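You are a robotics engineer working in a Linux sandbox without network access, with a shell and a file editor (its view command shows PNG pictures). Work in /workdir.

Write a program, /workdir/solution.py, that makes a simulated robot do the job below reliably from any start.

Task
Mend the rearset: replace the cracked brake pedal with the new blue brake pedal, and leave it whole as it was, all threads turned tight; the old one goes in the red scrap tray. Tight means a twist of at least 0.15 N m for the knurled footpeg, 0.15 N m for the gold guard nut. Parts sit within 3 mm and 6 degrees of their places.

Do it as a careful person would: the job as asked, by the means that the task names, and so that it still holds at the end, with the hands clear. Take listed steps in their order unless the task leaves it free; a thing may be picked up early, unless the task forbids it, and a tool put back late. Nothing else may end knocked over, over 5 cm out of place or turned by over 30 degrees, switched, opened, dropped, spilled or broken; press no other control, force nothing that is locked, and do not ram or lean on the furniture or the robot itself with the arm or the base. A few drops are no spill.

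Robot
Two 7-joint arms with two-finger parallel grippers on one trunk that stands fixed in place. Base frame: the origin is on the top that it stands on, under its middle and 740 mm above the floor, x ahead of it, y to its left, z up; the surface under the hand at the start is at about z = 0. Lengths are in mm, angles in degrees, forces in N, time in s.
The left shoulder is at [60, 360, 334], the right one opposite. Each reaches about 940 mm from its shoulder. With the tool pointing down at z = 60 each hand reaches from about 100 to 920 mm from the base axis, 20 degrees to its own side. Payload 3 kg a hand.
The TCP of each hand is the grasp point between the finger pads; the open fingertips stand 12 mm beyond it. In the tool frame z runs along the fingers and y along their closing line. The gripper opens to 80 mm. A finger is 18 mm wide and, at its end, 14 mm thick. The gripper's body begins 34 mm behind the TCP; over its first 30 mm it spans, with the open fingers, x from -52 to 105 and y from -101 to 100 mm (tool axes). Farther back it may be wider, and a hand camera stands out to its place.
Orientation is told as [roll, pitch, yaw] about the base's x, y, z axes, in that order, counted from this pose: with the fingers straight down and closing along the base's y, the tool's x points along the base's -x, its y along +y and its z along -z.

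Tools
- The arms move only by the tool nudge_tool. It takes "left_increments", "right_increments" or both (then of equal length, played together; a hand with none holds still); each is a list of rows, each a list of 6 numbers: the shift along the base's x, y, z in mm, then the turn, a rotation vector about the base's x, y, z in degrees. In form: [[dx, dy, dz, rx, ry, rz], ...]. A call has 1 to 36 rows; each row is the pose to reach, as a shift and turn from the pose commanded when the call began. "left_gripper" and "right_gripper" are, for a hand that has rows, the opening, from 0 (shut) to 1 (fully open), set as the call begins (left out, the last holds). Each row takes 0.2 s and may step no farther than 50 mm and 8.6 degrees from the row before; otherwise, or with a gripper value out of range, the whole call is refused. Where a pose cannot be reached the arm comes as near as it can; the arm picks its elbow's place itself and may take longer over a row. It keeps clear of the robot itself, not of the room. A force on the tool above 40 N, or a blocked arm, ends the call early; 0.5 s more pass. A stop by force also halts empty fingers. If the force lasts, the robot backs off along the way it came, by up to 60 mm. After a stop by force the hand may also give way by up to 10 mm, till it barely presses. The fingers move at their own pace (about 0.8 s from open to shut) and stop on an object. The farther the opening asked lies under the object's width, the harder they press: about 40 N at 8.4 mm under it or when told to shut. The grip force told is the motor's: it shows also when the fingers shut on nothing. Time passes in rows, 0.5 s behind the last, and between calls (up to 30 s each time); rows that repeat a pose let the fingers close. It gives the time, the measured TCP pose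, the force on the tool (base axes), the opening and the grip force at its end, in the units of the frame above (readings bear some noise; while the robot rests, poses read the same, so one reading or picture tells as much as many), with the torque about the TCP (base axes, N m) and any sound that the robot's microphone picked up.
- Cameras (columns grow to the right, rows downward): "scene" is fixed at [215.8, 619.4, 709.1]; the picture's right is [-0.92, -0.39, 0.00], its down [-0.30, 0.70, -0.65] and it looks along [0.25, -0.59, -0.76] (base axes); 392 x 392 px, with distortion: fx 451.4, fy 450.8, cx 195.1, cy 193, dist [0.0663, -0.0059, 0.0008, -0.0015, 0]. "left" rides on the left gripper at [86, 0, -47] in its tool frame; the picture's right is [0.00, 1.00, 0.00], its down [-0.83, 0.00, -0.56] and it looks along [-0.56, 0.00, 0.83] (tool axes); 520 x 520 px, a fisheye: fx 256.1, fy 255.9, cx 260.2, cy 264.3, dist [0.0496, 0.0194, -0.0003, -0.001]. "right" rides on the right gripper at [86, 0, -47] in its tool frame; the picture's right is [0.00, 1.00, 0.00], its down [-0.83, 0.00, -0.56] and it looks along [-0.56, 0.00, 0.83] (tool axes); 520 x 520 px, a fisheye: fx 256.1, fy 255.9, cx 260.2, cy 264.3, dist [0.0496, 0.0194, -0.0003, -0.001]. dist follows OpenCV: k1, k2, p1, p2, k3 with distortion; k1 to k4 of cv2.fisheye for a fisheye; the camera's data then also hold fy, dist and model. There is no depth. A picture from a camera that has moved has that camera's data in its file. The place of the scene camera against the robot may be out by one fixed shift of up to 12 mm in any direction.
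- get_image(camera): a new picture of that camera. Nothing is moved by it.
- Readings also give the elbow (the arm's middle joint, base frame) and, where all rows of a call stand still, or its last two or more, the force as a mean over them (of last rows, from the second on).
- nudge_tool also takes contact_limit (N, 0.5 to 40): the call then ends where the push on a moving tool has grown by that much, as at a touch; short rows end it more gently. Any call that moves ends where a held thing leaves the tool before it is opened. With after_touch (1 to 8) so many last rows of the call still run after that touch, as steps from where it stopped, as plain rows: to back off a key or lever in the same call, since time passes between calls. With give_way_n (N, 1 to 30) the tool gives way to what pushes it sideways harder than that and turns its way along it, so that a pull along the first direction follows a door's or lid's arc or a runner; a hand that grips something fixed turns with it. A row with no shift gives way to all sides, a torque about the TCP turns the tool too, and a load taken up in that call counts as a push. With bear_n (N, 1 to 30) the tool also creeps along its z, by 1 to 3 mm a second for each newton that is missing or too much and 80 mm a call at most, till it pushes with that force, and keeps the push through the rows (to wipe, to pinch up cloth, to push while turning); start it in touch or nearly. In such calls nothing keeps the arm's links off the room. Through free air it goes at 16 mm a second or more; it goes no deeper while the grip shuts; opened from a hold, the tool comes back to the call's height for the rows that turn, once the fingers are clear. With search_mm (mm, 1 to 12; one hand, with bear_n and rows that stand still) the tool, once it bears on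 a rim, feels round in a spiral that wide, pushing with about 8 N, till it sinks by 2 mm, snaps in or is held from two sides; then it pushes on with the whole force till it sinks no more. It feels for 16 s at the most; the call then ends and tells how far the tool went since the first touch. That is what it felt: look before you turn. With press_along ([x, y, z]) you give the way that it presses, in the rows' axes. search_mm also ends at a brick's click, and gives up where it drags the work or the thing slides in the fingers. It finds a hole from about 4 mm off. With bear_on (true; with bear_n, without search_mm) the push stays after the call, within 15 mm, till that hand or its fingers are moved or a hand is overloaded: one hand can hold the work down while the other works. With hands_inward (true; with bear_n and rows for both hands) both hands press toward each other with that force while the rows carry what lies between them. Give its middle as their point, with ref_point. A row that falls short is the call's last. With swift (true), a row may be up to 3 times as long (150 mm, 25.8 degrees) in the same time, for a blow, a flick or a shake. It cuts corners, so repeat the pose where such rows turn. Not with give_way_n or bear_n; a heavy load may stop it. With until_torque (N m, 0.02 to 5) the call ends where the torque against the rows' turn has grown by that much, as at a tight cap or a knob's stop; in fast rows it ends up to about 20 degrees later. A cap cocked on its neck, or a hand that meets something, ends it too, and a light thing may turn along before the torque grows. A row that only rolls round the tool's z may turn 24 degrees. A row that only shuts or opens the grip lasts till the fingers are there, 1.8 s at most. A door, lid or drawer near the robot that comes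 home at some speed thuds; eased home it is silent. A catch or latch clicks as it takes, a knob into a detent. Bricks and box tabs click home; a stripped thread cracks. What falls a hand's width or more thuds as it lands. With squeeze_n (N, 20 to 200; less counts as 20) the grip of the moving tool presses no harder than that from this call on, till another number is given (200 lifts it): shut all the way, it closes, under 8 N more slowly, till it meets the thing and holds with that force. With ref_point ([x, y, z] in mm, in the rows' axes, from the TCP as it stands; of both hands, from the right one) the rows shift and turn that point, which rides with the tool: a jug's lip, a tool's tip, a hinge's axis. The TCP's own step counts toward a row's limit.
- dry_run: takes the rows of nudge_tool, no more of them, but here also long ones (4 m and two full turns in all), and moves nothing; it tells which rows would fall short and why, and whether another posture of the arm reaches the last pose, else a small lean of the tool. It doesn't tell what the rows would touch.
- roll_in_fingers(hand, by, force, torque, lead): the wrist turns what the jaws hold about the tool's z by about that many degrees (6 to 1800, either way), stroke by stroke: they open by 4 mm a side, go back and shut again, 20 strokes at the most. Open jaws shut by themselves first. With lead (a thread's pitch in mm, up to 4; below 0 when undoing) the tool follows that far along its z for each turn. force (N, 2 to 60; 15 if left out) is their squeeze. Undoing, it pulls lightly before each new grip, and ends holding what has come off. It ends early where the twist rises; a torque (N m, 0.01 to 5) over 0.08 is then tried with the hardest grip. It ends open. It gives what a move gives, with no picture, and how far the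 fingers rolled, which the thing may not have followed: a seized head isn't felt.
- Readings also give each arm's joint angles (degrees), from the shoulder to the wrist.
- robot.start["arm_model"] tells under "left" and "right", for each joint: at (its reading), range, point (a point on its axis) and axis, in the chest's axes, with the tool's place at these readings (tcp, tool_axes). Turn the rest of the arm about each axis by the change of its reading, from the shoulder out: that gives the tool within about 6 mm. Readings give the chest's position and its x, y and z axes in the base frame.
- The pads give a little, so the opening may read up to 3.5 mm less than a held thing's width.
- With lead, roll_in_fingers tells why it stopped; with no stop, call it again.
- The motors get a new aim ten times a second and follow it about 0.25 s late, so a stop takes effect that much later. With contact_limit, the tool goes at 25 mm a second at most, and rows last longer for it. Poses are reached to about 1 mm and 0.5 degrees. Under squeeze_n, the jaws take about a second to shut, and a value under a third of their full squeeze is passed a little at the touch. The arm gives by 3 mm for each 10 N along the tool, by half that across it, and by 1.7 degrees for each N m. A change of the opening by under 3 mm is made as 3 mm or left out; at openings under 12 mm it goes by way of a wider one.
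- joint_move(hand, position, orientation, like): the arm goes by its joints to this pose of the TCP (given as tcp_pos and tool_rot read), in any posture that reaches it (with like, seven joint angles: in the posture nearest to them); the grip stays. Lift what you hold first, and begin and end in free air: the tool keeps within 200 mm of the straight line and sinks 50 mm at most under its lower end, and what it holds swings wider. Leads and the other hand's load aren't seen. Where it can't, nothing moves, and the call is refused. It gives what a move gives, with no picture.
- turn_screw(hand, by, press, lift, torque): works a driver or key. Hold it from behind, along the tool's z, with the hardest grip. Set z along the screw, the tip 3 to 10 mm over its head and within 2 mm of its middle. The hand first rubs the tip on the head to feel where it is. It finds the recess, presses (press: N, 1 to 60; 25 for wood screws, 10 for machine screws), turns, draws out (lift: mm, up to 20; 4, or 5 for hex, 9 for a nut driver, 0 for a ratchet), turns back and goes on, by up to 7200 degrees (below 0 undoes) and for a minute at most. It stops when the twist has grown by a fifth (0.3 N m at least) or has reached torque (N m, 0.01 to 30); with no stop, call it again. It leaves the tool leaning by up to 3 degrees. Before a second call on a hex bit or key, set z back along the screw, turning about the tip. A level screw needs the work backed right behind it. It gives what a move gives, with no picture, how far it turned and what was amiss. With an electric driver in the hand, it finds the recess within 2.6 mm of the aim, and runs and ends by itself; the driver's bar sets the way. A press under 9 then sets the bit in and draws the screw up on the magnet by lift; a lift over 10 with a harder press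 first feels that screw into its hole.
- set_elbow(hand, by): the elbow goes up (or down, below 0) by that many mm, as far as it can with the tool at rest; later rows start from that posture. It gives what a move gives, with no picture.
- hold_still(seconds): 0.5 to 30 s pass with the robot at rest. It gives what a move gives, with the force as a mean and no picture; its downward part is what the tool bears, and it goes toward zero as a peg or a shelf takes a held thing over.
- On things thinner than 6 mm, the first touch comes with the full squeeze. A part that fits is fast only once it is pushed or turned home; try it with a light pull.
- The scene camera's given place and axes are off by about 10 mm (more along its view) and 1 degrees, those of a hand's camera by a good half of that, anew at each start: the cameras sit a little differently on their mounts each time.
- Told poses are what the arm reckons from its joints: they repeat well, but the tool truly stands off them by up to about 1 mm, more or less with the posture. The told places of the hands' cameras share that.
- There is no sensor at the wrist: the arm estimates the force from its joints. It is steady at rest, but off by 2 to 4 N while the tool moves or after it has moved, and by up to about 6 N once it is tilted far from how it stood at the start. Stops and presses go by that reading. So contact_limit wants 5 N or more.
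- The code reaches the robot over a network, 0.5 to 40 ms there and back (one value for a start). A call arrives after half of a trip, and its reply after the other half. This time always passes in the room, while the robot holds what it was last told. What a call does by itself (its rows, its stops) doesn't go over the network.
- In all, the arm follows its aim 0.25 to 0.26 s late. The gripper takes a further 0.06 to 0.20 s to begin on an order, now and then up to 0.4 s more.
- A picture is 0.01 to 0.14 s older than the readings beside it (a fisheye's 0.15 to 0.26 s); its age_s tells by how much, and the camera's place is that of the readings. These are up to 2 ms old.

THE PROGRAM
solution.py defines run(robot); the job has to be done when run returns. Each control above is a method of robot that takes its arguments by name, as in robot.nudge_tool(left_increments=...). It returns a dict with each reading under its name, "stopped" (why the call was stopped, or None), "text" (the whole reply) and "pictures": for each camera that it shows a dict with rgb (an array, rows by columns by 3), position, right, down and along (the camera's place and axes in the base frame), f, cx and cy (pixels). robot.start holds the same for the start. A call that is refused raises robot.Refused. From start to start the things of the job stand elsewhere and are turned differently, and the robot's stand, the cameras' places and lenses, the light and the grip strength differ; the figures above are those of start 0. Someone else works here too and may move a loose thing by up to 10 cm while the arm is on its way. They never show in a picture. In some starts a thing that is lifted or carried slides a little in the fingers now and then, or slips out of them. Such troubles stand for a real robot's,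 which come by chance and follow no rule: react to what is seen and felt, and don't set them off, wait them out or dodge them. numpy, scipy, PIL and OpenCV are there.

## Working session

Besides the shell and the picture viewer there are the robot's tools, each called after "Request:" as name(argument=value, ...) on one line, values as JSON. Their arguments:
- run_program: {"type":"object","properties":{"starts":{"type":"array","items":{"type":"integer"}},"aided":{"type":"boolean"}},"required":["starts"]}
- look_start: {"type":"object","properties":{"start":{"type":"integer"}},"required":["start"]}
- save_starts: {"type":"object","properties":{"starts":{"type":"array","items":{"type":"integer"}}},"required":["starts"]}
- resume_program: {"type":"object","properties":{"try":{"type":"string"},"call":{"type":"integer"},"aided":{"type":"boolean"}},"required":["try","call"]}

Start 0 reads:
time_s: 0.0
left_tcp_pos: [652.3, 185.7, 296.6]
left_tool_rot: [0.0, 0.0, 0.0]
left_force: [0.0, -0.1, 0.0]
left_torque: [0.01, 0.01, 0.0]
left_opening: 80.0
left_gripper_force: 0.1
left_joint angles: [11.4, 13.7, 5.4, 105.9, -1.5, 60.4, 17.4]
left_elbow: [209.9, 322.0, 622.0]
right_tcp_pos: [552.2, -360.5, 365.7]
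right_tool_rot: [0.0, 0.0, 0.0]
right_force: [0.0, 0.0, -0.1]
right_torque: [-0.01, 0.0, 0.0]
right_opening: 80.0
right_gripper_force: 0.1
right_joint angles: [-0.3, -10.9, 0.2, 125.9, 0.0, 65.0, -0.1]
right_elbow: [80.9, -360.1, 660.0]
chest position: [0.0, 0.0, 334.0]
chest axes: [[1.0, 0.0, 0.0], [0.0, 1.0, 0.0], [0.0, 0.0, 1.0]]
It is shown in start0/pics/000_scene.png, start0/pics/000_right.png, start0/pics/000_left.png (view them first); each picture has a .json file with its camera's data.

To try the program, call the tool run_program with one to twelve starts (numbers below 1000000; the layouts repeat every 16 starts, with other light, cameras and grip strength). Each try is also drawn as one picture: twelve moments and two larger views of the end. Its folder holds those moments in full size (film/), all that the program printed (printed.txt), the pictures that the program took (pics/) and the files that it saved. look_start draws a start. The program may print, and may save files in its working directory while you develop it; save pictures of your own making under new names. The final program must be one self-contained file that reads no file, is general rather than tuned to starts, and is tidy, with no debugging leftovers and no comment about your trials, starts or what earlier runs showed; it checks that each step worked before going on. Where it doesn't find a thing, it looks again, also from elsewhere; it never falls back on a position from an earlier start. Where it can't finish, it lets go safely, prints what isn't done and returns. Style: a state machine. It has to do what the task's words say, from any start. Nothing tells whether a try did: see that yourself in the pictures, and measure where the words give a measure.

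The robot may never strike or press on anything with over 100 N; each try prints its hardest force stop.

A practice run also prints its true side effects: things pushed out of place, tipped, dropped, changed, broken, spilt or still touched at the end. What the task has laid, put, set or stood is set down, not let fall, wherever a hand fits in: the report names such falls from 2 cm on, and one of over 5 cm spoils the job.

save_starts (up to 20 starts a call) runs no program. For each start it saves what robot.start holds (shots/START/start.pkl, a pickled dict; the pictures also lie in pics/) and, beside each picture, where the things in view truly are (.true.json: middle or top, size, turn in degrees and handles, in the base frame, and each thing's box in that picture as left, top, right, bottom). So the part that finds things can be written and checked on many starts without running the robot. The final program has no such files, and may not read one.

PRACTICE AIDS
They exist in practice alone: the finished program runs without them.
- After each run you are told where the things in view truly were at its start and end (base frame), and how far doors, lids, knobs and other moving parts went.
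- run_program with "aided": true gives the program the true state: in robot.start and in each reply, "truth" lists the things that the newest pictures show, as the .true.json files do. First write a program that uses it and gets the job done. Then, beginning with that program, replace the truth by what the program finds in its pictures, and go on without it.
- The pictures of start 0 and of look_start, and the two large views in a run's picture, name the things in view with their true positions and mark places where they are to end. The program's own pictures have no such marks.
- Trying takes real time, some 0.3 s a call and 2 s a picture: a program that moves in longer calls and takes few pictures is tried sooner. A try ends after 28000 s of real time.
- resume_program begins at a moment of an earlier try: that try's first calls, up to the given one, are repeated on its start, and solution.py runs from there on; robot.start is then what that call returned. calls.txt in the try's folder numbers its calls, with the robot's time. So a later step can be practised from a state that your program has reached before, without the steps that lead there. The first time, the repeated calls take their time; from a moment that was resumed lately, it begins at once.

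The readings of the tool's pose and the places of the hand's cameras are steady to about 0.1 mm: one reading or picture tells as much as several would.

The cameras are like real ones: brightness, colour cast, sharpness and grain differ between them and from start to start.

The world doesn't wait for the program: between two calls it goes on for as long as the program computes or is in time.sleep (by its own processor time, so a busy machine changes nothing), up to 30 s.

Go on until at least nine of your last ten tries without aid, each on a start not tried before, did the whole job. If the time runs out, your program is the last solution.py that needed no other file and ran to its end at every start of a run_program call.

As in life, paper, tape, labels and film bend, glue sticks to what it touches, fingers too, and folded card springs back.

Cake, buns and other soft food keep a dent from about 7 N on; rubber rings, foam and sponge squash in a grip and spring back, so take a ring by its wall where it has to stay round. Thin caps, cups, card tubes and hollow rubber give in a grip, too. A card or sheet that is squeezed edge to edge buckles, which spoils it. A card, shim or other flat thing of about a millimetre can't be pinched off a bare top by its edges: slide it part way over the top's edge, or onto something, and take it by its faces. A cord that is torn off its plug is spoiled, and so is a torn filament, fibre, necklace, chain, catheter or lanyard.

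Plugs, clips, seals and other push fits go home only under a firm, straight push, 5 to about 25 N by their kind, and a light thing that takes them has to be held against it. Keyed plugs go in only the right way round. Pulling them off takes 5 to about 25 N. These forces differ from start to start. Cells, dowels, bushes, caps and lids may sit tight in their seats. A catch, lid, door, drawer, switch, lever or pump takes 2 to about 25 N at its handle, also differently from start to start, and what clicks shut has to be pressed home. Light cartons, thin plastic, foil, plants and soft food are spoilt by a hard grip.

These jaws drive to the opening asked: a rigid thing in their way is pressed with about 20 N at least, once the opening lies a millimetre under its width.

```bash
cd /workdir; ls -laR . | head -50; cat start0/pics/*.json; nproc; free -g; python3 -c "import cv2, scipy, numpy; print(cv2.__version__, scipy.__version__, numpy.__version__)"
```

```text
.:
total 16
drwxr-xr-x  4 agent agent 4096 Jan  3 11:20 .
drwxr-xr-x 22 root  root  4096 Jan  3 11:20 ..
drwxr-xr-x  2 agent agent 4096 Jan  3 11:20 pics
drwxr-xr-x  3 agent agent 4096 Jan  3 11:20 start0

./pics:
total 8
drwxr-xr-x 2 agent agent 4096 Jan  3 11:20 .
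drwxr-xr-x 4 agent agent 4096 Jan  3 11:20 ..

./start0:
total 12
drwxr-xr-x 3 agent agent 4096 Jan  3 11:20 .
drwxr-xr-x 4 agent agent 4096 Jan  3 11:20 ..
drwxr-xr-x 2 agent agent 4096 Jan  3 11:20 pics

./start0/pics:
total 868
drwxr-xr-x 2 agent agent   4096 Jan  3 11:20 .
drwxr-xr-x 3 agent agent   4096 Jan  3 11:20 ..
-rw-r--r-- 1 agent agent    268 Jan  1  1970 000_left.json
-rw-r--r-- 1 agent agent 294155 Jan  1  1970 000_left.png
-rw-r--r-- 1 agent agent    270 Jan  1  1970 000_right.json
-rw-r--r-- 1 agent agent 347898 Jan  1  1970 000_right.png
-rw-r--r-- 1 agent agent    275 Jan  1  1970 000_scene.json
-rw-r--r-- 1 agent agent 225119 Jan  1  1970 000_scene.png
{"position": [566.2, 186.4, 345.0], "right": [-0.0013, 1.0, -0.0001], "down": [0.8261, 0.0011, 0.5635], "along": [0.5635, 0.0006, -0.8261], "f": 256.1, "cx": 260.2, "cy": 264.3, "fy": 255.9, "dist": [0.0496, 0.0194, -0.0003, -0.001], "model": "fisheye", "age_s": 0.18}{"position": [467.8, -357.9, 413.5], "right": [-0.0012, 1.0, -0.0004], "down": [0.8264, 0.0012, 0.5631], "along": [0.5631, 0.0002, -0.8264], "f": 256.1, "cx": 260.2, "cy": 264.3, "fy": 255.9, "dist": [0.0496, 0.0194, -0.0003, -0.001], "model": "fisheye", "age_s": 0.219}{"position": [215.8, 619.4, 709.1], "right": [-0.9198, -0.3924, 0.0], "down": [-0.2999, 0.7028, -0.6451], "along": [0.2531, -0.5933, -0.7641], "f": 451.4, "cx": 195.1, "cy": 193.0, "fy": 450.8, "dist": [0.0663, -0.0059, 0.0008, -0.0015, 0], "model": "radial", "age_s": 0.085}2
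               total        used        free      shared  buff/cache   available
Mem:               3           0           3           0           0           3
Swap:              0           0           0
4.12.0 1.16.1 2.3.5
```

View /workdir/start0/pics/000_scene.png

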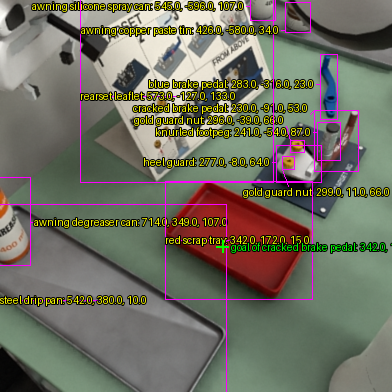

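View /workdir/start0/pics/000_left.png

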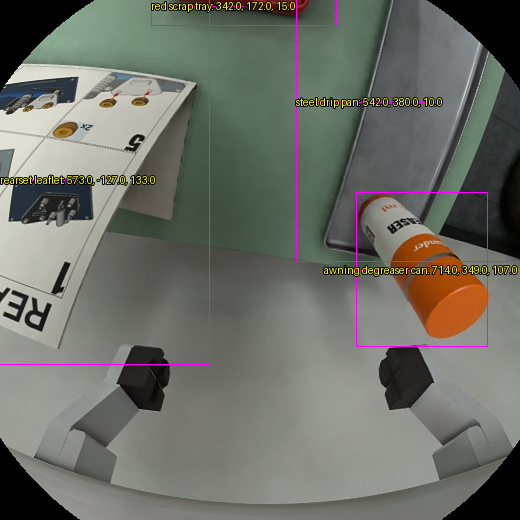

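View /workdir/start0/pics/000_right.png

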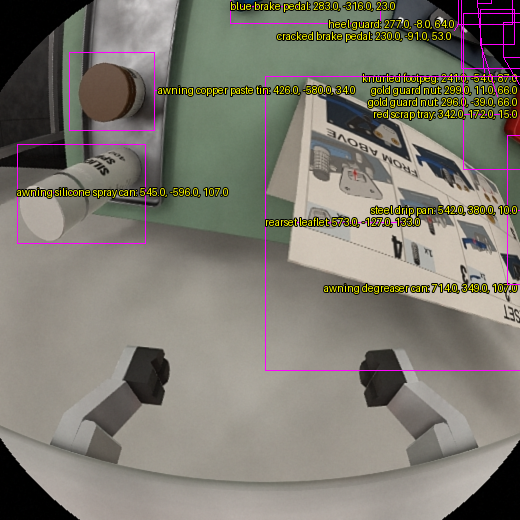

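Request:
save_starts(starts=[0,1,2,3,4,5,6,7,8,9,10,11,12,13,14,15])

```text
shots/0: start.pkl, pics/000_scene.true.json, pics/000_right.true.json, pics/000_left.true.json
shots/1: start.pkl, pics/000_scene.true.json, pics/000_right.true.json, pics/000_left.true.json
shots/2: start.pkl, pics/000_scene.true.json, pics/000_right.true.json, pics/000_left.true.json
shots/3: start.pkl, pics/000_scene.true.json, pics/000_right.true.json, pics/000_left.true.json
shots/4: start.pkl, pics/000_scene.true.json, pics/000_right.true.json, pics/000_left.true.json
shots/5: start.pkl, pics/000_scene.true.json, pics/000_right.true.json, pics/000_left.true.json
shots/6: start.pkl, pics/000_scene.true.json, pics/000_right.true.json, pics/000_left.true.json
shots/7: start.pkl, pics/000_scene.true.json, pics/000_right.true.json, pics/000_left.true.json
shots/8: start.pkl, pics/000_scene.true.json, pics/000_right.true.json, pics/000_left.true.json
shots/9: start.pkl, pics/000_scene.true.json, pics/000_right.true.json, pics/000_left.true.json
shots/10: start.pkl, pics/000_scene.true.json, pics/000_right.true.json, pics/000_left.true.json
shots/11: start.pkl, pics/000_scene.true.json, pics/000_right.true.json, pics/000_left.true.json
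shots/12: start.pkl, pics/000_scene.true.json, pics/000_right.true.json, pics/000_left.true.json
shots/13: start.pkl, pics/000_scene.true.json, pics/000_right.true.json, pics/000_left.true.json
shots/14: start.pkl, pics/000_scene.true.json, pics/000_right.true.json, pics/000_left.true.json
shots/15: start.pkl, pics/000_scene.true.json, pics/000_right.true.json, pics/000_left.true.json
```

```bash
cd /workdir; cat shots/0/pics/000_scene.true.json; echo; python3 -c "
import pickle
d=pickle.load(open('shots/0/start.pkl','rb'))
for k,v in d.items():
    if k=='pictures':
        for c,p in v.items(): print(c,{a:(b if a!='rgb' else b.shape) for a,b in p.items()})
    else: print(k,':',v)
"
python3 -c "
from PIL import Image
im=Image.new('RGB',(392*4,392*4))
for i in range(16):
    im.paste(Image.open(f'shots/{i}/pics/000_scene.png'),(392*(i%4),392*(i//4)))
im.save('/tmp/all.png')
"
```

```text
{"time_s": 0.0, "things": [{"name": "blue brake pedal", "centre": [283.0, -316.0, 23.0], "size": [186.0, 38.0, 46.0], "yaw": -67.0, "tilt": 0, "foot_top_z": [0.0, 46.0], "box": [320, 54, 337, 119]}, {"name": "heel guard", "centre": [277.0, -8.0, 64.0], "size": [82.0, 79.0, 19.0], "yaw": -100.0, "tilt": 0, "foot_top_z": [54.0, 73.0], "box": [276, 145, 321, 182]}, {"name": "knurled footpeg", "centre": [241.0, -54.0, 87.0], "size": [27.0, 27.0, 80.0], "yaw": -100.0, "tilt": 0, "foot_top_z": [47.0, 127.0], "box": [317, 122, 340, 160]}, {"name": "gold guard nut", "centre": [299.0, 11.0, 66.0], "size": [22.0, 22.0, 15.0], "yaw": -100.0, "tilt": 0, "foot_top_z": [59.0, 74.0], "box": [282, 156, 294, 169]}, {"name": "gold guard nut", "centre": [296.0, -39.0, 66.0], "size": [22.0, 22.0, 15.0], "yaw": -100.0, "tilt": 0, "foot_top_z": [59.0, 74.0], "box": [290, 140, 304, 152]}, {"name": "cracked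 brake pedal", "centre": [230.0, -91.0, 53.0], "size": [186.0, 38.0, 46.0], "yaw": -100.0, "tilt": 1, "foot_top_z": [27.0, 78.0], "box": [314, 110, 358, 171]}, {"name": "red scrap tray", "top": [342.0, 172.0, 4.0], "size": [130.0, 210.0], "yaw": -100.0}, {"name": "awning degreaser can", "centre": [714.0, 349.0, 107.0], "size": [66.0, 66.0, 205.0], "yaw": -100.0, "tilt": 0, "foot_top_z": [4.0, 209.0], "box": [-6, 177, 30, 265]}, {"name": "awning silicone spray can", "centre": [545.0, -596.0, 107.0], "size": [66.0, 66.0, 205.0], "yaw": -100.0, "tilt": 0, "foot_top_z": [4.0, 209.0], "box": [250, -8, 275, 20]}, {"name": "steel drip pan", "centre": [542.0, 380.0, 10.0], "size": [150.0, 480.0, 20.0], "yaw": -100.0, "tilt": 0, "foot_top_z": [0.0, 20.0], "box": [-9, 204, 226, 396]}, {"name": "rearset leaflet", "centre": [573.0, -127.0, 133.0], "size": [420.0, 193.0, 265.0], "yaw": -107.0, "tilt": 0, "foot_top_z": [0.0, 265.0], "box": [80, -8, 273, 182]}, {"name": "awning copper paste tin", "centre": [426.0, -580.0, 34.0], "size": [82.0, 82.0, 60.0], "yaw": -100.0, "tilt": 0, "foot_top_z": [4.0, 64.0], "box": [285, 2, 310, 32]}, {"name": "red scrap tray", "centre": [342.0, 172.0, 15.0], "size": [150.0, 230.0, 30.0], "yaw": -100.0, "tilt": 0, "foot_top_z": [0.0, 30.0], "box": [165, 181, 312, 299]}]}
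stopped : None
text : time_s: 0.0
left_tcp_pos: [652.3, 185.7, 296.6]
left_tool_rot: [0.0, 0.0, 0.0]
left_force: [0.0, -0.1, 0.0]
left_torque: [0.01, 0.01, 0.0]
left_opening: 80.0
left_gripper_force: 0.1
left_joint angles: [11.4, 13.7, 5.4, 105.9, -1.5, 60.4, 17.4]
left_elbow: [209.9, 322.0, 622.0]
right_tcp_pos: [552.2, -360.5, 365.7]
right_tool_rot: [0.0, 0.0, 0.0]
right_force: [0.0, 0.0, -0.1]
right_torque: [-0.01, 0.0, 0.0]
right_opening: 80.0
right_gripper_force: 0.1
right_joint angles: [-0.3, -10.9, 0.2, 125.9, 0.0, 65.0, -0.1]
right_elbow: [80.9, -360.1, 660.0]
chest position: [0.0, 0.0, 334.0]
chest axes: [[1.0, 0.0, 0.0], [0.0, 1.0, 0.0], [0.0, 0.0, 1.0]]
time_s : 0.0
left_tcp_pos : [652.3, 185.7, 296.6]
left_tool_rot : [0.0, 0.0, 0.0]
left_force : [0.0, -0.1, 0.0]
left_torque : [0.01, 0.01, 0.0]
left_opening : 80.0
left_gripper_force : 0.1
left_joint angles : [11.4, 13.7, 5.4, 105.9, -1.5, 60.4, 17.4]
left_elbow : [209.9, 322.0, 622.0]
right_tcp_pos : [552.2, -360.5, 365.7]
right_tool_rot : [0.0, 0.0, 0.0]
right_force : [0.0, 0.0, -0.1]
right_torque : [-0.01, 0.0, 0.0]
right_opening : 80.0
right_gripper_force : 0.1
right_joint angles : [-0.3, -10.9, 0.2, 125.9, 0.0, 65.0, -0.1]
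right_elbow : [80.9, -360.1, 660.0]
chest position : [0.0, 0.0, 334.0]
chest axes : [[1.0, 0.0, 0.0], [0.0, 1.0, 0.0], [0.0, 0.0, 1.0]]
scene {'position': array([215.8, 619.4, 709.1]), 'right': array([-0.9198, -0.3924,  0.    ]), 'down': array([-0.2999,  0.7028, -0.6451]), 'along': array([ 0.2531, -0.5933, -0.7641]), 'f': 451.4, 'cx': 195.1, 'cy': 193.0, 'fy': 450.8, 'dist': array([ 0.0663, -0.0059,  0.0008, -0.0015,  0.    ]), 'model': 'radial', 'age_s': 0.085, 'rgb': (392, 392, 3)}
right {'position': array([ 467.8, -357.9,  413.5]), 'right': array([-1.2e-03,  1.0e+00, -4.0e-04]), 'down': array([0.8264, 0.0012, 0.5631]), 'along': array([ 5.631e-01,  2.000e-04, -8.264e-01]), 'f': 256.1, 'cx': 260.2, 'cy': 264.3, 'fy': 255.9, 'dist': array([ 0.0496,  0.0194, -0.0003, -0.001 ]), 'model': 'fisheye', 'age_s': 0.219, 'rgb': (520, 520, 3)}
left {'position': array([566.2, 186.4, 345. ]), 'right': array([-1.3e-03,  1.0e+00, -1.0e-04]), 'down': array([0.8261, 0.0011, 0.5635]), 'along': array([ 5.635e-01,  6.000e-04, -8.261e-01]), 'f': 256.1, 'cx': 260.2, 'cy': 264.3, 'fy': 255.9, 'dist': array([ 0.0496,  0.0194, -0.0003, -0.001 ]), 'model': 'fisheye', 'age_s': 0.18, 'rgb': (520, 520, 3)}
arm_model : {'left': {'at': [11.36, 13.7, 5.43, 105.94, -1.48, 60.4, 17.35], 'range': [[-164.0, 164.0], [-99.0, 99.0], [-164.0, 164.0], [6.0, 174.0], [-164.0, 164.0], [-33.0, 179.0], [-209.0, 119.0]], 'point': [[60.0, 360.0, 0.0], [60.0, 360.0, 0.0], [133.4, 345.3, 307.0], [210.1, 321.9, 287.6], [568.3, 212.1, 169.8], [568.3, 212.1, 169.8], [652.3, 185.8, 62.8]], 'axis': [[0.0, 0.0, -1.0], [0.197, 0.9804, 0.0], [-0.2323, 0.0467, -0.9715], [0.2863, 0.9579, -0.0224], [-0.83, 0.2596, 0.4936], [0.2986, 0.9544, 0.0001], [-0.0004, 0.0, 1.0]], 'slides': [False, False, False, False, False, False, False],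 'tcp': [652.4, 185.8, -37.2], 'tool_axes': [[-1.0, 0.0003, -0.0004], [0.0003, 1.0, 0.0], [0.0004, 0.0, -1.0]]}, 'right': {'at': [-0.29, -10.92, 0.22, 125.88, 0.04, 65.04, -0.08], 'range': [[-164.0, 164.0], [-99.0, 99.0], [-164.0, 164.0], [6.0, 174.0], [-164.0, 164.0], [-33.0, 179.0], [-209.0, 119.0]], 'point': [[60.0, -360.0, 0.0], [60.0, -360.0, 0.0], [0.2, -359.7, 310.3], [81.2, -359.8, 325.9], [464.1, -360.4, 238.7], [464.1, -360.4, 238.7], [552.1, -360.5, 131.7]], 'axis': [[0.0, 0.0, 1.0], [0.0051, 1.0, 0.0], [-0.1894, 0.001, 0.9819], [0.0013, 1.0, -0.0007], [0.9066, -0.0015, -0.422], [0.0016, 1.0, -0.0001], [0.0, -0.0001, -1.0]], 'slides': [False, False, False, False, False, False, False], 'tcp': [552.1, -360.5, 31.7], 'tool_axes': [[-1.0, 0.0002, 0.0], [0.0002, 1.0, -0.0001], [0.0, -0.0001, -1.0]]}}
```

View /tmp/all.png

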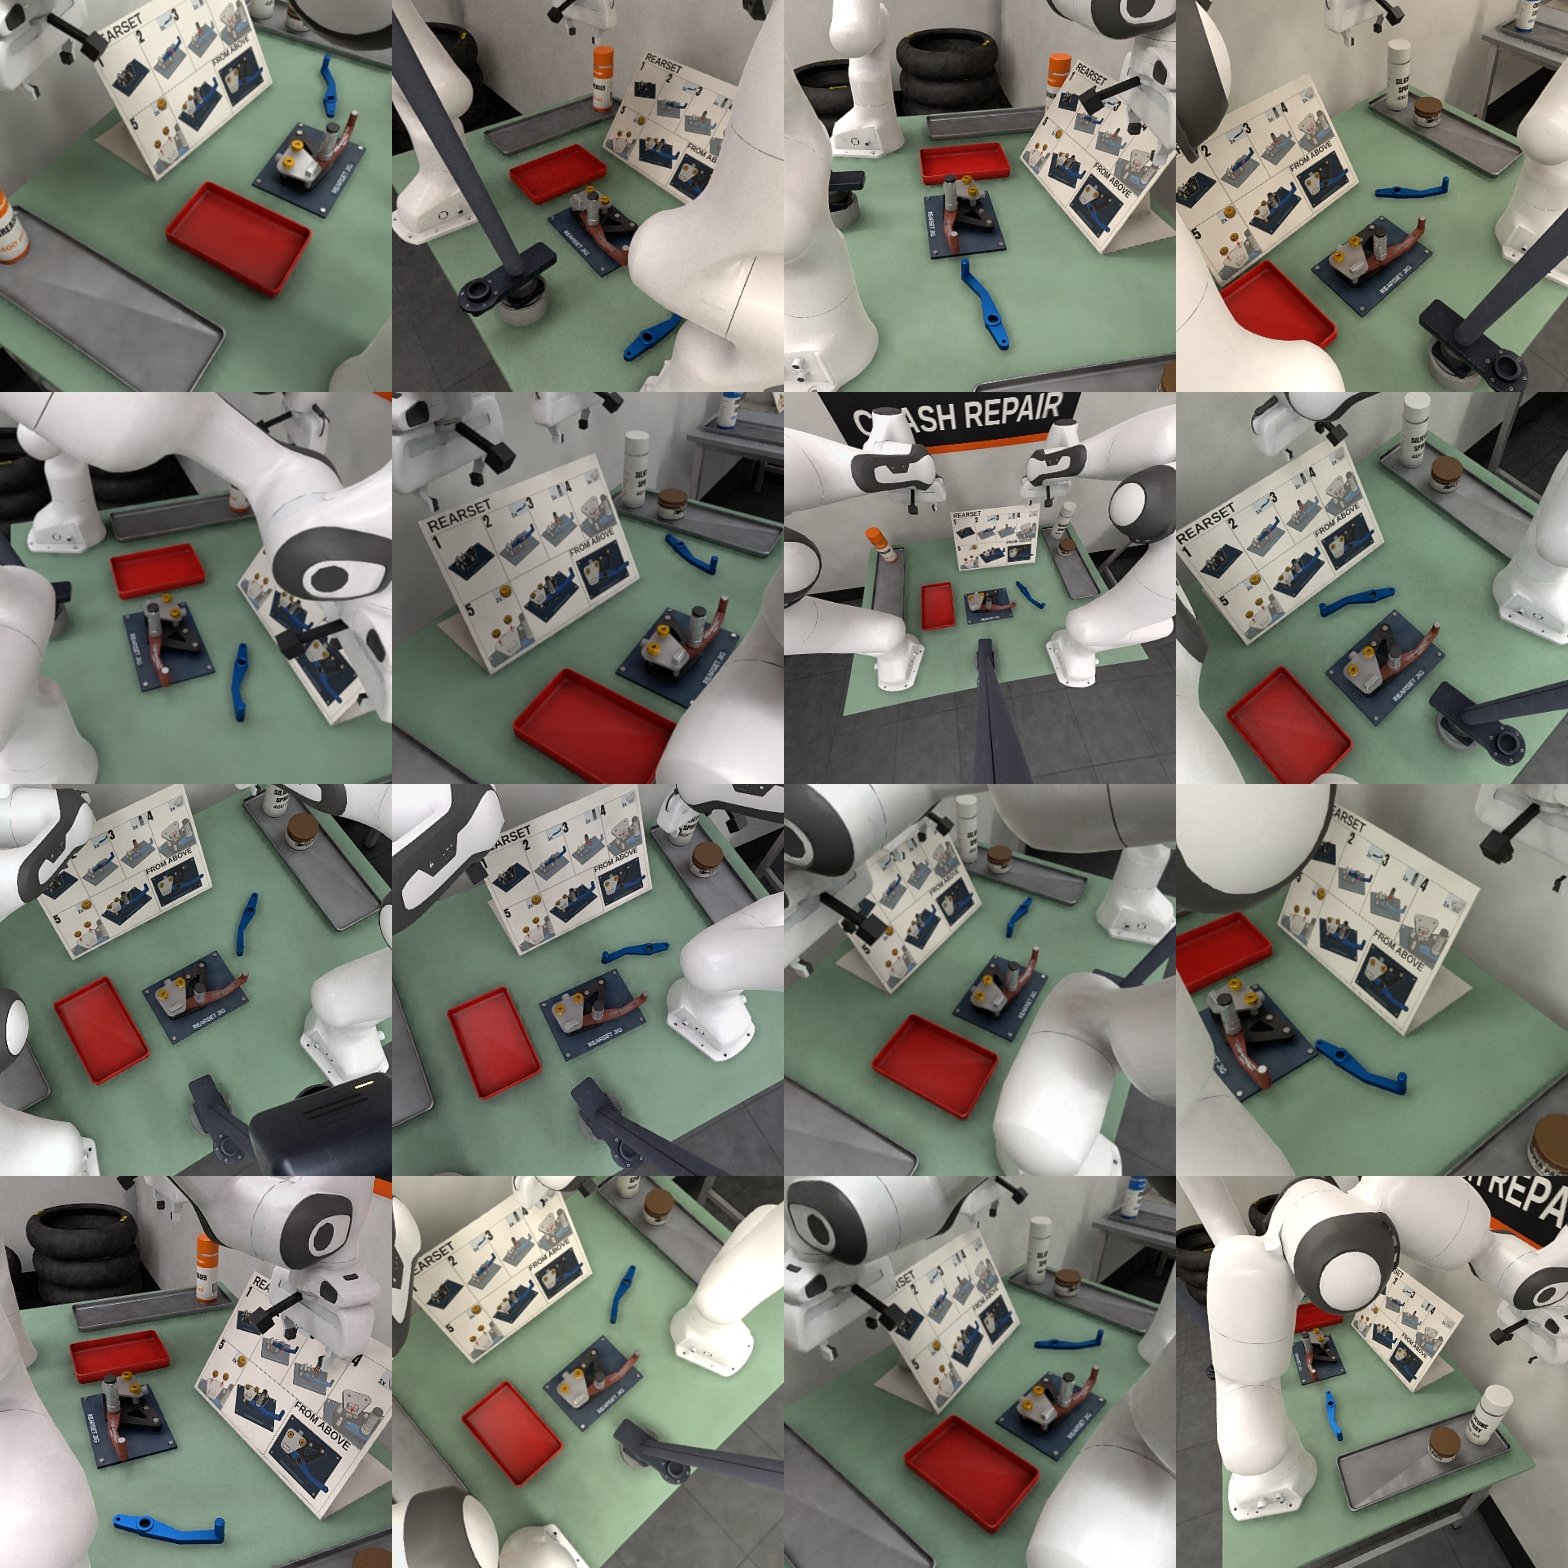

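```bash
cd /workdir; python3 -c "
import json,pickle
for i in range(16):
    th={}
    for c in ['scene','left','right']:
        for t in json.load(open(f'shots/{i}/pics/000_{c}.true.json'))['things']:
            k=t['name']+str(t.get('centre',t.get('top')))
            th[k]=t
    d=pickle.load(open(f'shots/{i}/start.pkl','rb'))
    print('---',i,d['left_tcp_pos'],d['left_tool_rot'],d['right_tcp_pos'],d['right_tool_rot'],d['chest position'],d['arm_model']['right']['point'][0])
    for k,t in sorted(th.items()):
        if 'top' in t: continue
        print('   ',t['name'],t['centre'],t['size'],t['yaw'],t['tilt'],t['foot_top_z'])
"
```

```text
--- 0 [652.3, 185.7, 296.6] [0.0, 0.0, 0.0] [552.2, -360.5, 365.7] [0.0, 0.0, 0.0] [0.0, 0.0, 334.0] [60.0, -360.0, 0.0]
    awning copper paste tin [426.0, -580.0, 34.0] [82.0, 82.0, 60.0] -100.0 0 [4.0, 64.0]
    awning degreaser can [714.0, 349.0, 107.0] [66.0, 66.0, 205.0] -100.0 0 [4.0, 209.0]
    awning silicone spray can [545.0, -596.0, 107.0] [66.0, 66.0, 205.0] -100.0 0 [4.0, 209.0]
    blue brake pedal [283.0, -316.0, 23.0] [186.0, 38.0, 46.0] -67.0 0 [0.0, 46.0]
    cracked brake pedal [230.0, -91.0, 53.0] [186.0, 38.0, 46.0] -100.0 1 [27.0, 78.0]
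    gold guard nut [296.0, -39.0, 66.0] [22.0, 22.0, 15.0] -100.0 0 [59.0, 74.0]
    gold guard nut [299.0, 11.0, 66.0] [22.0, 22.0, 15.0] -100.0 0 [59.0, 74.0]
    heel guard [277.0, -8.0, 64.0] [82.0, 79.0, 19.0] -100.0 0 [54.0, 73.0]
    knurled footpeg [241.0, -54.0, 87.0] [27.0, 27.0, 80.0] -100.0 0 [47.0, 127.0]
    rearset leaflet [573.0, -127.0, 133.0] [420.0, 193.0, 265.0] -107.0 0 [0.0, 265.0]
    red scrap tray [342.0, 172.0, 15.0] [150.0, 230.0, 30.0] -100.0 0 [0.0, 30.0]
    steel drip pan [542.0, 380.0, 10.0] [150.0, 480.0, 20.0] -100.0 0 [0.0, 20.0]
--- 1 [506.0, 362.1, 320.0] [0.0, 0.0, 0.0] [568.7, -181.2, 313.2] [0.0, 0.0, 0.1] [-0.4, 0.1, 334.2] [60.0, -360.0, 0.0]
    awning copper paste tin [435.0, -479.0, 34.0] [82.0, 82.0, 60.0] -98.0 0 [4.0, 64.0]
    awning degreaser can [685.0, 461.0, 107.0] [66.0, 66.0, 205.0] -98.0 0 [4.0, 209.0]
    awning silicone spray can [555.0, -490.0, 107.0] [66.0, 66.0, 205.0] -98.0 0 [4.0, 209.0]
    blue brake pedal [152.0, -222.0, 23.0] [186.0, 38.0, 46.0] 4.0 0 [0.0, 46.0]
    cracked brake pedal [219.0, 1.0, 53.0] [186.0, 38.0, 46.0] -98.0 1 [27.0, 78.0]
    gold guard nut [283.0, 56.0, 66.0] [22.0, 22.0, 15.0] -98.0 0 [59.0, 74.0]
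    gold guard nut [284.0, 106.0, 66.0] [22.0, 22.0, 15.0] -98.0 0 [59.0, 74.0]
    heel guard [262.0, 86.0, 64.0] [82.0, 79.0, 19.0] -98.0 0 [54.0, 73.0]
    knurled footpeg [228.0, 39.0, 87.0] [27.0, 27.0, 80.0] -98.0 0 [47.0, 127.0]
    rearset leaflet [584.0, 71.0, 133.0] [420.0, 193.0, 265.0] -96.0 0 [0.0, 265.0]
    red scrap tray [320.0, 269.0, 15.0] [150.0, 230.0, 30.0] -98.0 0 [0.0, 30.0]
    steel drip pan [511.0, 485.0, 10.0] [150.0, 480.0, 20.0] -98.0 0 [0.0, 20.0]
--- 2 [647.0, 218.1, 362.0] [0.0, 0.0, 0.0] [561.3, -267.7, 310.9] [0.0, 0.0, 0.1] [0.1, -0.0, 333.8] [60.0, -360.0, 0.0]
    awning copper paste tin [581.0, -510.0, 34.0] [82.0, 82.0, 60.0] -85.0 0 [4.0, 64.0]
    awning degreaser can [613.0, 462.0, 107.0] [66.0, 66.0, 205.0] -85.0 0 [4.0, 209.0]
    awning silicone spray can [700.0, -494.0, 107.0] [66.0, 66.0, 205.0] -85.0 0 [4.0, 209.0]
    blue brake pedal [314.0, -302.0, 23.0] [186.0, 38.0, 46.0] 114.0 0 [0.0, 46.0]
    cracked brake pedal [262.0, -91.0, 53.0] [186.0, 38.0, 46.0] -85.0 1 [27.0, 78.0]
    gold guard nut [302.0, 26.0, 66.0] [22.0, 22.0, 15.0] -85.0 0 [59.0, 74.0]
    gold guard nut [313.0, -23.0, 66.0] [22.0, 22.0, 15.0] -85.0 0 [59.0, 74.0]
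    heel guard [286.0, 1.0, 64.0] [82.0, 79.0, 19.0] -85.0 0 [54.0, 73.0]
    knurled footpeg [263.0, -52.0, 87.0] [27.0, 27.0, 80.0] -85.0 0 [47.0, 127.0]
    rearset leaflet [606.0, 44.0, 133.0] [420.0, 193.0, 265.0] -76.0 0 [0.0, 265.0]
    steel drip pan [526.0, -510.0, 10.0] [150.0, 480.0, 20.0] -85.0 0 [0.0, 20.0]
--- 3 [622.0, 116.3, 349.9] [0.0, 0.0, 0.0] [546.5, -324.3, 338.1] [0.0, 0.0, 0.1] [0.0, 0.0, 334.2] [60.0, -360.0, 0.0]
    awning copper paste tin [507.0, -545.0, 34.0] [82.0, 82.0, 60.0] -91.0 0 [4.0, 64.0]
    awning degreaser can [641.0, 418.0, 107.0] [66.0, 66.0, 205.0] -91.0 0 [4.0, 209.0]
    awning silicone spray can [627.0, -542.0, 107.0] [66.0, 66.0, 205.0] -91.0 0 [4.0, 209.0]
    blue brake pedal [338.0, -277.0, 23.0] [186.0, 38.0, 46.0] -127.0 0 [0.0, 46.0]
    cracked brake pedal [234.0, -94.0, 53.0] [186.0, 38.0, 46.0] -91.0 1 [27.0, 78.0]
    gold guard nut [286.0, 17.0, 66.0] [22.0, 22.0, 15.0] -91.0 0 [59.0, 74.0]
    gold guard nut [291.0, -33.0, 66.0] [22.0, 22.0, 15.0] -91.0 0 [59.0, 74.0]
    heel guard [267.0, -5.0, 64.0] [82.0, 79.0, 19.0] -91.0 0 [54.0, 73.0]
    knurled footpeg [239.0, -56.0, 87.0] [27.0, 27.0, 80.0] -91.0 0 [47.0, 127.0]
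    rearset leaflet [548.0, 3.0, 133.0] [420.0, 193.0, 265.0] -87.0 0 [0.0, 265.0]
    steel drip pan [452.0, -539.0, 10.0] [150.0, 480.0, 20.0] -91.0 0 [0.0, 20.0]
--- 4 [614.9, 161.2, 307.9] [0.0, 0.0, 0.1] [504.6, -406.1, 278.6] [0.0, 0.0, 0.0] [0.1, 0.1, 333.9] [60.0, -360.0, 0.0]
    awning copper paste tin [603.0, -536.0, 34.0] [82.0, 82.0, 60.0] -81.0 0 [4.0, 64.0]
    awning degreaser can [562.0, 435.0, 107.0] [66.0, 66.0, 205.0] -81.0 0 [4.0, 209.0]
    awning silicone spray can [720.0, -512.0, 107.0] [66.0, 66.0, 205.0] -81.0 0 [4.0, 209.0]
    blue brake pedal [417.0, -222.0, 23.0] [186.0, 38.0, 46.0] -100.0 0 [0.0, 46.0]
    cracked brake pedal [254.0, -142.0, 53.0] [186.0, 38.0, 46.0] -81.0 1 [27.0, 78.0]
    gold guard nut [285.0, -23.0, 66.0] [22.0, 22.0, 15.0] -81.0 0 [59.0, 74.0]
    gold guard nut [299.0, -71.0, 66.0] [22.0, 22.0, 15.0] -81.0 0 [59.0, 74.0]
    heel guard [270.0, -49.0, 64.0] [82.0, 79.0, 19.0] -81.0 0 [54.0, 73.0]
    knurled footpeg [252.0, -103.0, 87.0] [27.0, 27.0, 80.0] -81.0 0 [47.0, 127.0]
    rearset leaflet [613.0, -118.0, 133.0] [420.0, 193.0, 265.0] -78.0 0 [0.0, 265.0]
    steel drip pan [548.0, -541.0, 10.0] [150.0, 480.0, 20.0] -81.0 0 [0.0, 20.0]
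--- 5 [537.3, 236.3, 367.6] [0.0, 0.0, 0.1] [573.8, -117.8, 336.5] [0.0, 0.0, 0.2] [-0.1, 0.0, 334.0] [60.0, -360.0, 0.0]
    awning degreaser can [635.0, 488.0, 107.0] [66.0, 66.0, 205.0] -92.0 0 [4.0, 209.0]
    awning silicone spray can [599.0, -472.0, 107.0] [66.0, 66.0, 205.0] -92.0 0 [4.0, 209.0]
    blue brake pedal [359.0, -304.0, 23.0] [186.0, 38.0, 46.0] 156.0 0 [0.0, 46.0]
    cracked brake pedal [217.0, -15.0, 53.0] [186.0, 38.0, 46.0] -92.0 1 [27.0, 78.0]
    gold guard nut [271.0, 95.0, 66.0] [22.0, 22.0, 15.0] -92.0 0 [59.0, 74.0]
    gold guard nut [275.0, 45.0, 66.0] [22.0, 22.0, 15.0] -92.0 0 [59.0, 74.0]
    heel guard [252.0, 73.0, 64.0] [82.0, 79.0, 19.0] -92.0 0 [54.0, 73.0]
    knurled footpeg [222.0, 23.0, 87.0] [27.0, 27.0, 80.0] -92.0 0 [47.0, 127.0]
    rearset leaflet [563.0, 24.0, 133.0] [420.0, 193.0, 265.0] -104.0 0 [0.0, 265.0]
    red scrap tray [291.0, 261.0, 15.0] [150.0, 230.0, 30.0] -92.0 0 [0.0, 30.0]
--- 6 [531.1, 231.7, 361.0] [0.0, 0.0, 0.0] [642.5, -268.8, 280.2] [0.0, 0.0, 0.0] [0.1, 0.1, 333.9] [60.0, -360.0, 0.0]
    awning copper paste tin [577.0, -463.0, 34.0] [82.0, 82.0, 60.0] -82.0 0 [4.0, 64.0]
    awning degreaser can [557.0, 509.0, 107.0] [66.0, 66.0, 205.0] -82.0 0 [4.0, 209.0]
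    awning silicone spray can [695.0, -441.0, 107.0] [66.0, 66.0, 205.0] -82.0 0 [4.0, 209.0]
    blue brake pedal [306.0, -228.0, 23.0] [186.0, 38.0, 46.0] -139.0 0 [0.0, 46.0]
    cracked brake pedal [236.0, -61.0, 53.0] [186.0, 38.0, 46.0] -82.0 1 [27.0, 78.0]
    gold guard nut [270.0, 57.0, 66.0] [22.0, 22.0, 15.0] -82.0 0 [59.0, 74.0]
    gold guard nut [283.0, 9.0, 66.0] [22.0, 22.0, 15.0] -82.0 0 [59.0, 74.0]
    heel guard [255.0, 32.0, 64.0] [82.0, 79.0, 19.0] -82.0 0 [54.0, 73.0]
    knurled footpeg [235.0, -22.0, 87.0] [27.0, 27.0, 80.0] -82.0 0 [47.0, 127.0]
    rearset leaflet [580.0, -72.0, 133.0] [420.0, 193.0, 265.0] -84.0 0 [0.0, 265.0]
    red scrap tray [260.0, 224.0, 15.0] [150.0, 230.0, 30.0] -82.0 0 [0.0, 30.0]
    steel drip pan [521.0, -466.0, 10.0] [150.0, 480.0, 20.0] -82.0 0 [0.0, 20.0]
--- 7 [473.6, 309.5, 373.3] [0.0, 0.0, 0.0] [545.4, -172.8, 326.4] [0.0, 0.0, 0.0] [0.2, 0.2, 334.0] [60.0, -360.0, 0.0]
    awning degreaser can [621.0, 430.0, 107.0] [66.0, 66.0, 205.0] -96.0 0 [4.0, 209.0]
    awning silicone spray can [520.0, -524.0, 107.0] [66.0, 66.0, 205.0] -96.0 0 [4.0, 209.0]
    blue brake pedal [348.0, -87.0, 23.0] [186.0, 38.0, 46.0] 64.0 0 [0.0, 46.0]
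    cracked brake pedal [169.0, -43.0, 53.0] [186.0, 38.0, 46.0] -96.0 1 [27.0, 78.0]
    gold guard nut [231.0, 63.0, 66.0] [22.0, 22.0, 15.0] -96.0 0 [59.0, 74.0]
    gold guard nut [232.0, 13.0, 66.0] [22.0, 22.0, 15.0] -96.0 0 [59.0, 74.0]
    heel guard [210.0, 42.0, 64.0] [82.0, 79.0, 19.0] -96.0 0 [54.0, 73.0]
    knurled footpeg [178.0, -6.0, 87.0] [27.0, 27.0, 80.0] -96.0 0 [47.0, 127.0]
    rearset leaflet [531.0, -67.0, 133.0] [420.0, 193.0, 265.0] -99.0 0 [0.0, 265.0]
    red scrap tray [263.0, 227.0, 15.0] [150.0, 230.0, 30.0] -96.0 0 [0.0, 30.0]
    steel drip pan [447.0, 449.0, 10.0] [150.0, 480.0, 20.0] -96.0 0 [0.0, 20.0]
--- 8 [608.4, 85.5, 317.7] [0.0, -0.1, 0.0] [521.4, -385.3, 373.6] [0.0, 0.0, 0.0] [-0.1, -0.1, 333.9] [60.0, -360.0, 0.0]
    awning copper paste tin [575.0, -546.0, 34.0] [82.0, 82.0, 60.0] -85.0 0 [4.0, 64.0]
    awning degreaser can [604.0, 426.0, 107.0] [66.0, 66.0, 205.0] -85.0 0 [4.0, 209.0]
    awning silicone spray can [694.0, -530.0, 107.0] [66.0, 66.0, 205.0] -85.0 0 [4.0, 209.0]
    blue brake pedal [402.0, -293.0, 23.0] [186.0, 38.0, 46.0] 145.0 0 [0.0, 46.0]
    cracked brake pedal [255.0, -127.0, 53.0] [186.0, 38.0, 46.0] -85.0 1 [27.0, 78.0]
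    gold guard nut [295.0, -11.0, 66.0] [22.0, 22.0, 15.0] -85.0 0 [59.0, 74.0]
    gold guard nut [305.0, -60.0, 66.0] [22.0, 22.0, 15.0] -85.0 0 [59.0, 74.0]
    heel guard [279.0, -35.0, 64.0] [82.0, 79.0, 19.0] -85.0 0 [54.0, 73.0]
    knurled footpeg [256.0, -89.0, 87.0] [27.0, 27.0, 80.0] -85.0 0 [47.0, 127.0]
    rearset leaflet [615.0, -43.0, 133.0] [420.0, 193.0, 265.0] -84.0 0 [0.0, 265.0]
    red scrap tray [293.0, 156.0, 15.0] [150.0, 230.0, 30.0] -85.0 0 [0.0, 30.0]
    steel drip pan [520.0, -546.0, 10.0] [150.0, 480.0, 20.0] -85.0 0 [0.0, 20.0]
--- 9 [483.8, -44.7, 364.7] [0.0, 0.0, 0.0] [336.4, -508.3, 293.2] [0.1, 0.0, 0.0] [-0.1, 0.0, 334.1] [60.0, -360.0, 0.0]
    awning copper paste tin [345.0, -664.0, 34.0] [82.0, 82.0, 60.0] -102.0 0 [4.0, 64.0]
    awning degreaser can [662.0, 255.0, 107.0] [66.0, 66.0, 205.0] -102.0 0 [4.0, 209.0]
    awning silicone spray can [464.0, -684.0, 107.0] [66.0, 66.0, 205.0] -102.0 0 [4.0, 209.0]
    blue brake pedal [258.0, -330.0, 23.0] [186.0, 38.0, 46.0] 71.0 0 [0.0, 46.0]
    cracked brake pedal [164.0, -170.0, 53.0] [186.0, 38.0, 46.0] -102.0 1 [27.0, 78.0]
    gold guard nut [232.0, -120.0, 66.0] [22.0, 22.0, 15.0] -102.0 0 [59.0, 74.0]
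    gold guard nut [237.0, -70.0, 66.0] [22.0, 22.0, 15.0] -102.0 0 [59.0, 74.0]
    heel guard [214.0, -89.0, 64.0] [82.0, 79.0, 19.0] -102.0 0 [54.0, 73.0]
    knurled footpeg [176.0, -133.0, 87.0] [27.0, 27.0, 80.0] -102.0 0 [47.0, 127.0]
    rearset leaflet [503.0, -305.0, 133.0] [420.0, 193.0, 265.0] -98.0 0 [0.0, 265.0]
    red scrap tray [285.0, 90.0, 15.0] [150.0, 230.0, 30.0] -102.0 0 [0.0, 30.0]
    steel drip pan [292.0, -648.0, 10.0] [150.0, 480.0, 20.0] -102.0 0 [0.0, 20.0]
--- 10 [417.3, 352.9, 365.7] [0.0, -0.1, 0.2] [542.7, -35.4, 281.5] [0.0, 0.0, 0.0] [0.0, -0.0, 334.0] [60.0, -360.0, 0.0]
    awning degreaser can [649.0, 528.0, 107.0] [66.0, 66.0, 205.0] -92.0 0 [4.0, 209.0]
    awning silicone spray can [610.0, -431.0, 107.0] [66.0, 66.0, 205.0] -92.0 0 [4.0, 209.0]
    blue brake pedal [332.0, -225.0, 23.0] [186.0, 38.0, 46.0] 96.0 0 [0.0, 46.0]
    cracked brake pedal [229.0, 27.0, 53.0] [186.0, 38.0, 46.0] -92.0 1 [27.0, 78.0]
    gold guard nut [284.0, 137.0, 66.0] [22.0, 22.0, 15.0] -92.0 0 [59.0, 74.0]
    gold guard nut [288.0, 87.0, 66.0] [22.0, 22.0, 15.0] -92.0 0 [59.0, 74.0]
    heel guard [265.0, 115.0, 64.0] [82.0, 79.0, 19.0] -92.0 0 [54.0, 73.0]
    knurled footpeg [235.0, 65.0, 87.0] [27.0, 27.0, 80.0] -92.0 0 [47.0, 127.0]
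    rearset leaflet [577.0, -32.0, 133.0] [420.0, 193.0, 265.0] -97.0 0 [0.0, 265.0]
    red scrap tray [305.0, 302.0, 15.0] [150.0, 230.0, 30.0] -92.0 0 [0.0, 30.0]
    steel drip pan [474.0, 536.0, 10.0] [150.0, 480.0, 20.0] -92.0 0 [0.0, 20.0]
--- 11 [581.8, 278.8, 324.9] [0.0, 0.0, 0.0] [588.0, -302.6, 364.7] [0.0, 0.0, 0.0] [-0.1, -0.0, 334.0] [60.0, -360.0, 0.0]
    awning copper paste tin [487.0, -522.0, 34.0] [82.0, 82.0, 60.0] -91.0 0 [4.0, 64.0]
    awning degreaser can [629.0, 440.0, 107.0] [66.0, 66.0, 205.0] -91.0 0 [4.0, 209.0]
    awning silicone spray can [607.0, -520.0, 107.0] [66.0, 66.0, 205.0] -91.0 0 [4.0, 209.0]
    blue brake pedal [358.0, -211.0, 23.0] [186.0, 38.0, 46.0] -67.0 0 [0.0, 46.0]
    cracked brake pedal [218.0, -70.0, 53.0] [186.0, 38.0, 46.0] -91.0 1 [27.0, 78.0]
    gold guard nut [271.0, 42.0, 66.0] [22.0, 22.0, 15.0] -91.0 0 [59.0, 74.0]
    gold guard nut [276.0, -9.0, 66.0] [22.0, 22.0, 15.0] -91.0 0 [59.0, 74.0]
    heel guard [252.0, 19.0, 64.0] [82.0, 79.0, 19.0] -91.0 0 [54.0, 73.0]
    knurled footpeg [223.0, -31.0, 87.0] [27.0, 27.0, 80.0] -91.0 0 [47.0, 127.0]
    rearset leaflet [558.0, 3.0, 133.0] [420.0, 193.0, 265.0] -89.0 0 [0.0, 265.0]
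    red scrap tray [289.0, 207.0, 15.0] [150.0, 230.0, 30.0] -91.0 0 [0.0, 30.0]
    steel drip pan [432.0, -516.0, 10.0] [150.0, 480.0, 20.0] -91.0 0 [0.0, 20.0]
    steel drip pan [454.0, 444.0, 10.0] [150.0, 480.0, 20.0] -91.0 0 [0.0, 20.0]
--- 12 [472.3, 268.6, 356.0] [0.1, 0.1, 0.0] [513.2, -227.3, 267.5] [0.0, 0.0, 0.0] [0.1, -0.0, 334.0] [60.0, -360.0, 0.0]
    awning copper paste tin [478.0, -498.0, 34.0] [82.0, 82.0, 60.0] -94.0 0 [4.0, 64.0]
    awning degreaser can [670.0, 455.0, 107.0] [66.0, 66.0, 205.0] -94.0 0 [4.0, 209.0]
    awning silicone spray can [598.0, -502.0, 107.0] [66.0, 66.0, 205.0] -94.0 0 [4.0, 209.0]
    blue brake pedal [247.0, -279.0, 23.0] [186.0, 38.0, 46.0] -29.0 0 [0.0, 46.0]
    cracked brake pedal [233.0, -32.0, 53.0] [186.0, 38.0, 46.0] -94.0 1 [27.0, 78.0]
    gold guard nut [292.0, 76.0, 66.0] [22.0, 22.0, 15.0] -94.0 0 [59.0, 74.0]
    gold guard nut [294.0, 26.0, 66.0] [22.0, 22.0, 15.0] -94.0 0 [59.0, 74.0]
    heel guard [272.0, 55.0, 64.0] [82.0, 79.0, 19.0] -94.0 0 [54.0, 73.0]
    knurled footpeg [240.0, 6.0, 87.0] [27.0, 27.0, 80.0] -94.0 0 [47.0, 127.0]
    rearset leaflet [562.0, -144.0, 133.0] [420.0, 193.0, 265.0] -84.0 0 [0.0, 265.0]
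    red scrap tray [318.0, 241.0, 15.0] [150.0, 230.0, 30.0] -94.0 0 [0.0, 30.0]
    steel drip pan [424.0, -489.0, 10.0] [150.0, 480.0, 20.0] -94.0 0 [0.0, 20.0]
    steel drip pan [496.0, 468.0, 10.0] [150.0, 480.0, 20.0] -94.0 0 [0.0, 20.0]
--- 13 [574.7, 81.6, 355.3] [-0.1, 0.0, 0.0] [493.1, -312.0, 280.9] [0.0, 0.0, 0.0] [0.1, 0.1, 333.9] [60.0, -360.0, 0.0]
    awning copper paste tin [355.0, -592.0, 34.0] [82.0, 82.0, 60.0] -101.0 0 [4.0, 64.0]
    awning degreaser can [654.0, 333.0, 107.0] [66.0, 66.0, 205.0] -101.0 0 [4.0, 209.0]
    awning silicone spray can [474.0, -610.0, 107.0] [66.0, 66.0, 205.0] -101.0 0 [4.0, 209.0]
    blue brake pedal [286.0, -322.0, 23.0] [186.0, 38.0, 46.0] 112.0 0 [0.0, 46.0]
    cracked brake pedal [165.0, -101.0, 53.0] [186.0, 38.0, 46.0] -101.0 1 [27.0, 78.0]
    gold guard nut [232.0, -51.0, 66.0] [22.0, 22.0, 15.0] -101.0 0 [59.0, 74.0]
    gold guard nut [235.0, 0.0, 66.0] [22.0, 22.0, 15.0] -101.0 0 [59.0, 74.0]
    heel guard [213.0, -19.0, 64.0] [82.0, 79.0, 19.0] -101.0 0 [54.0, 73.0]
    knurled footpeg [176.0, -64.0, 87.0] [27.0, 27.0, 80.0] -101.0 0 [47.0, 127.0]
    rearset leaflet [532.0, -141.0, 133.0] [420.0, 193.0, 265.0] -103.0 0 [0.0, 265.0]
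    steel drip pan [302.0, -577.0, 10.0] [150.0, 480.0, 20.0] -101.0 0 [0.0, 20.0]
--- 14 [504.8, 272.2, 294.3] [0.0, 0.1, 0.0] [564.1, -256.1, 301.1] [0.0, 0.0, 0.0] [0.0, -0.0, 334.2] [60.0, -360.0, 0.0]
    awning copper paste tin [405.0, -526.0, 34.0] [82.0, 82.0, 60.0] -100.0 0 [4.0, 64.0]
    awning degreaser can [690.0, 404.0, 107.0] [66.0, 66.0, 205.0] -100.0 0 [4.0, 209.0]
    awning silicone spray can [524.0, -541.0, 107.0] [66.0, 66.0, 205.0] -100.0 0 [4.0, 209.0]
    blue brake pedal [296.0, -258.0, 23.0] [186.0, 38.0, 46.0] -141.0 0 [0.0, 46.0]
    cracked brake pedal [207.0, -38.0, 53.0] [186.0, 38.0, 46.0] -100.0 1 [27.0, 78.0]
    gold guard nut [273.0, 14.0, 66.0] [22.0, 22.0, 15.0] -100.0 0 [59.0, 74.0]
    gold guard nut [276.0, 65.0, 66.0] [22.0, 22.0, 15.0] -100.0 0 [59.0, 74.0]
    heel guard [254.0, 45.0, 64.0] [82.0, 79.0, 19.0] -100.0 0 [54.0, 73.0]
    knurled footpeg [218.0, 0.0, 87.0] [27.0, 27.0, 80.0] -100.0 0 [47.0, 127.0]
    rearset leaflet [552.0, -76.0, 133.0] [420.0, 193.0, 265.0] -90.0 0 [0.0, 265.0]
    red scrap tray [318.0, 226.0, 15.0] [150.0, 230.0, 30.0] -100.0 0 [0.0, 30.0]
    steel drip pan [352.0, -511.0, 10.0] [150.0, 480.0, 20.0] -100.0 0 [0.0, 20.0]
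    steel drip pan [517.0, 435.0, 10.0] [150.0, 480.0, 20.0] -100.0 0 [0.0, 20.0]
--- 15 [534.9, 406.7, 267.8] [0.0, 0.0, 0.0] [694.4, -360.4, 267.5] [0.0, 0.0, 0.0] [0.1, 0.1, 334.1] [60.0, -360.0, 0.0]
    awning copper paste tin [479.0, -442.0, 34.0] [82.0, 82.0, 60.0] -90.0 0 [4.0, 64.0]
    awning degreaser can [595.0, 524.0, 107.0] [66.0, 66.0, 205.0] -90.0 0 [4.0, 209.0]
    awning silicone spray can [599.0, -436.0, 107.0] [66.0, 66.0, 205.0] -90.0 0 [4.0, 209.0]
    blue brake pedal [215.0, -221.0, 23.0] [186.0, 38.0, 46.0] -88.0 0 [0.0, 46.0]
    cracked brake pedal [198.0, 4.0, 53.0] [186.0, 38.0, 46.0] -90.0 1 [27.0, 78.0]
    gold guard nut [248.0, 116.0, 66.0] [22.0, 22.0, 15.0] -90.0 0 [59.0, 74.0]
    gold guard nut [254.0, 66.0, 66.0] [22.0, 22.0, 15.0] -90.0 0 [59.0, 74.0]
    heel guard [229.0, 93.0, 64.0] [82.0, 79.0, 19.0] -90.0 0 [54.0, 73.0]
    knurled footpeg [202.0, 42.0, 87.0] [27.0, 27.0, 80.0] -90.0 0 [47.0, 127.0]
    rearset leaflet [539.0, -3.0, 133.0] [420.0, 193.0, 265.0] -78.0 0 [0.0, 265.0]
    red scrap tray [261.0, 282.0, 15.0] [150.0, 230.0, 30.0] -90.0 0 [0.0, 30.0]
    steel drip pan [420.0, 523.0, 10.0] [150.0, 480.0, 20.0] -90.0 0 [0.0, 20.0]
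    steel drip pan [424.0, -437.0, 10.0] [150.0, 480.0, 20.0] -90.0 0 [0.0, 20.0]
```

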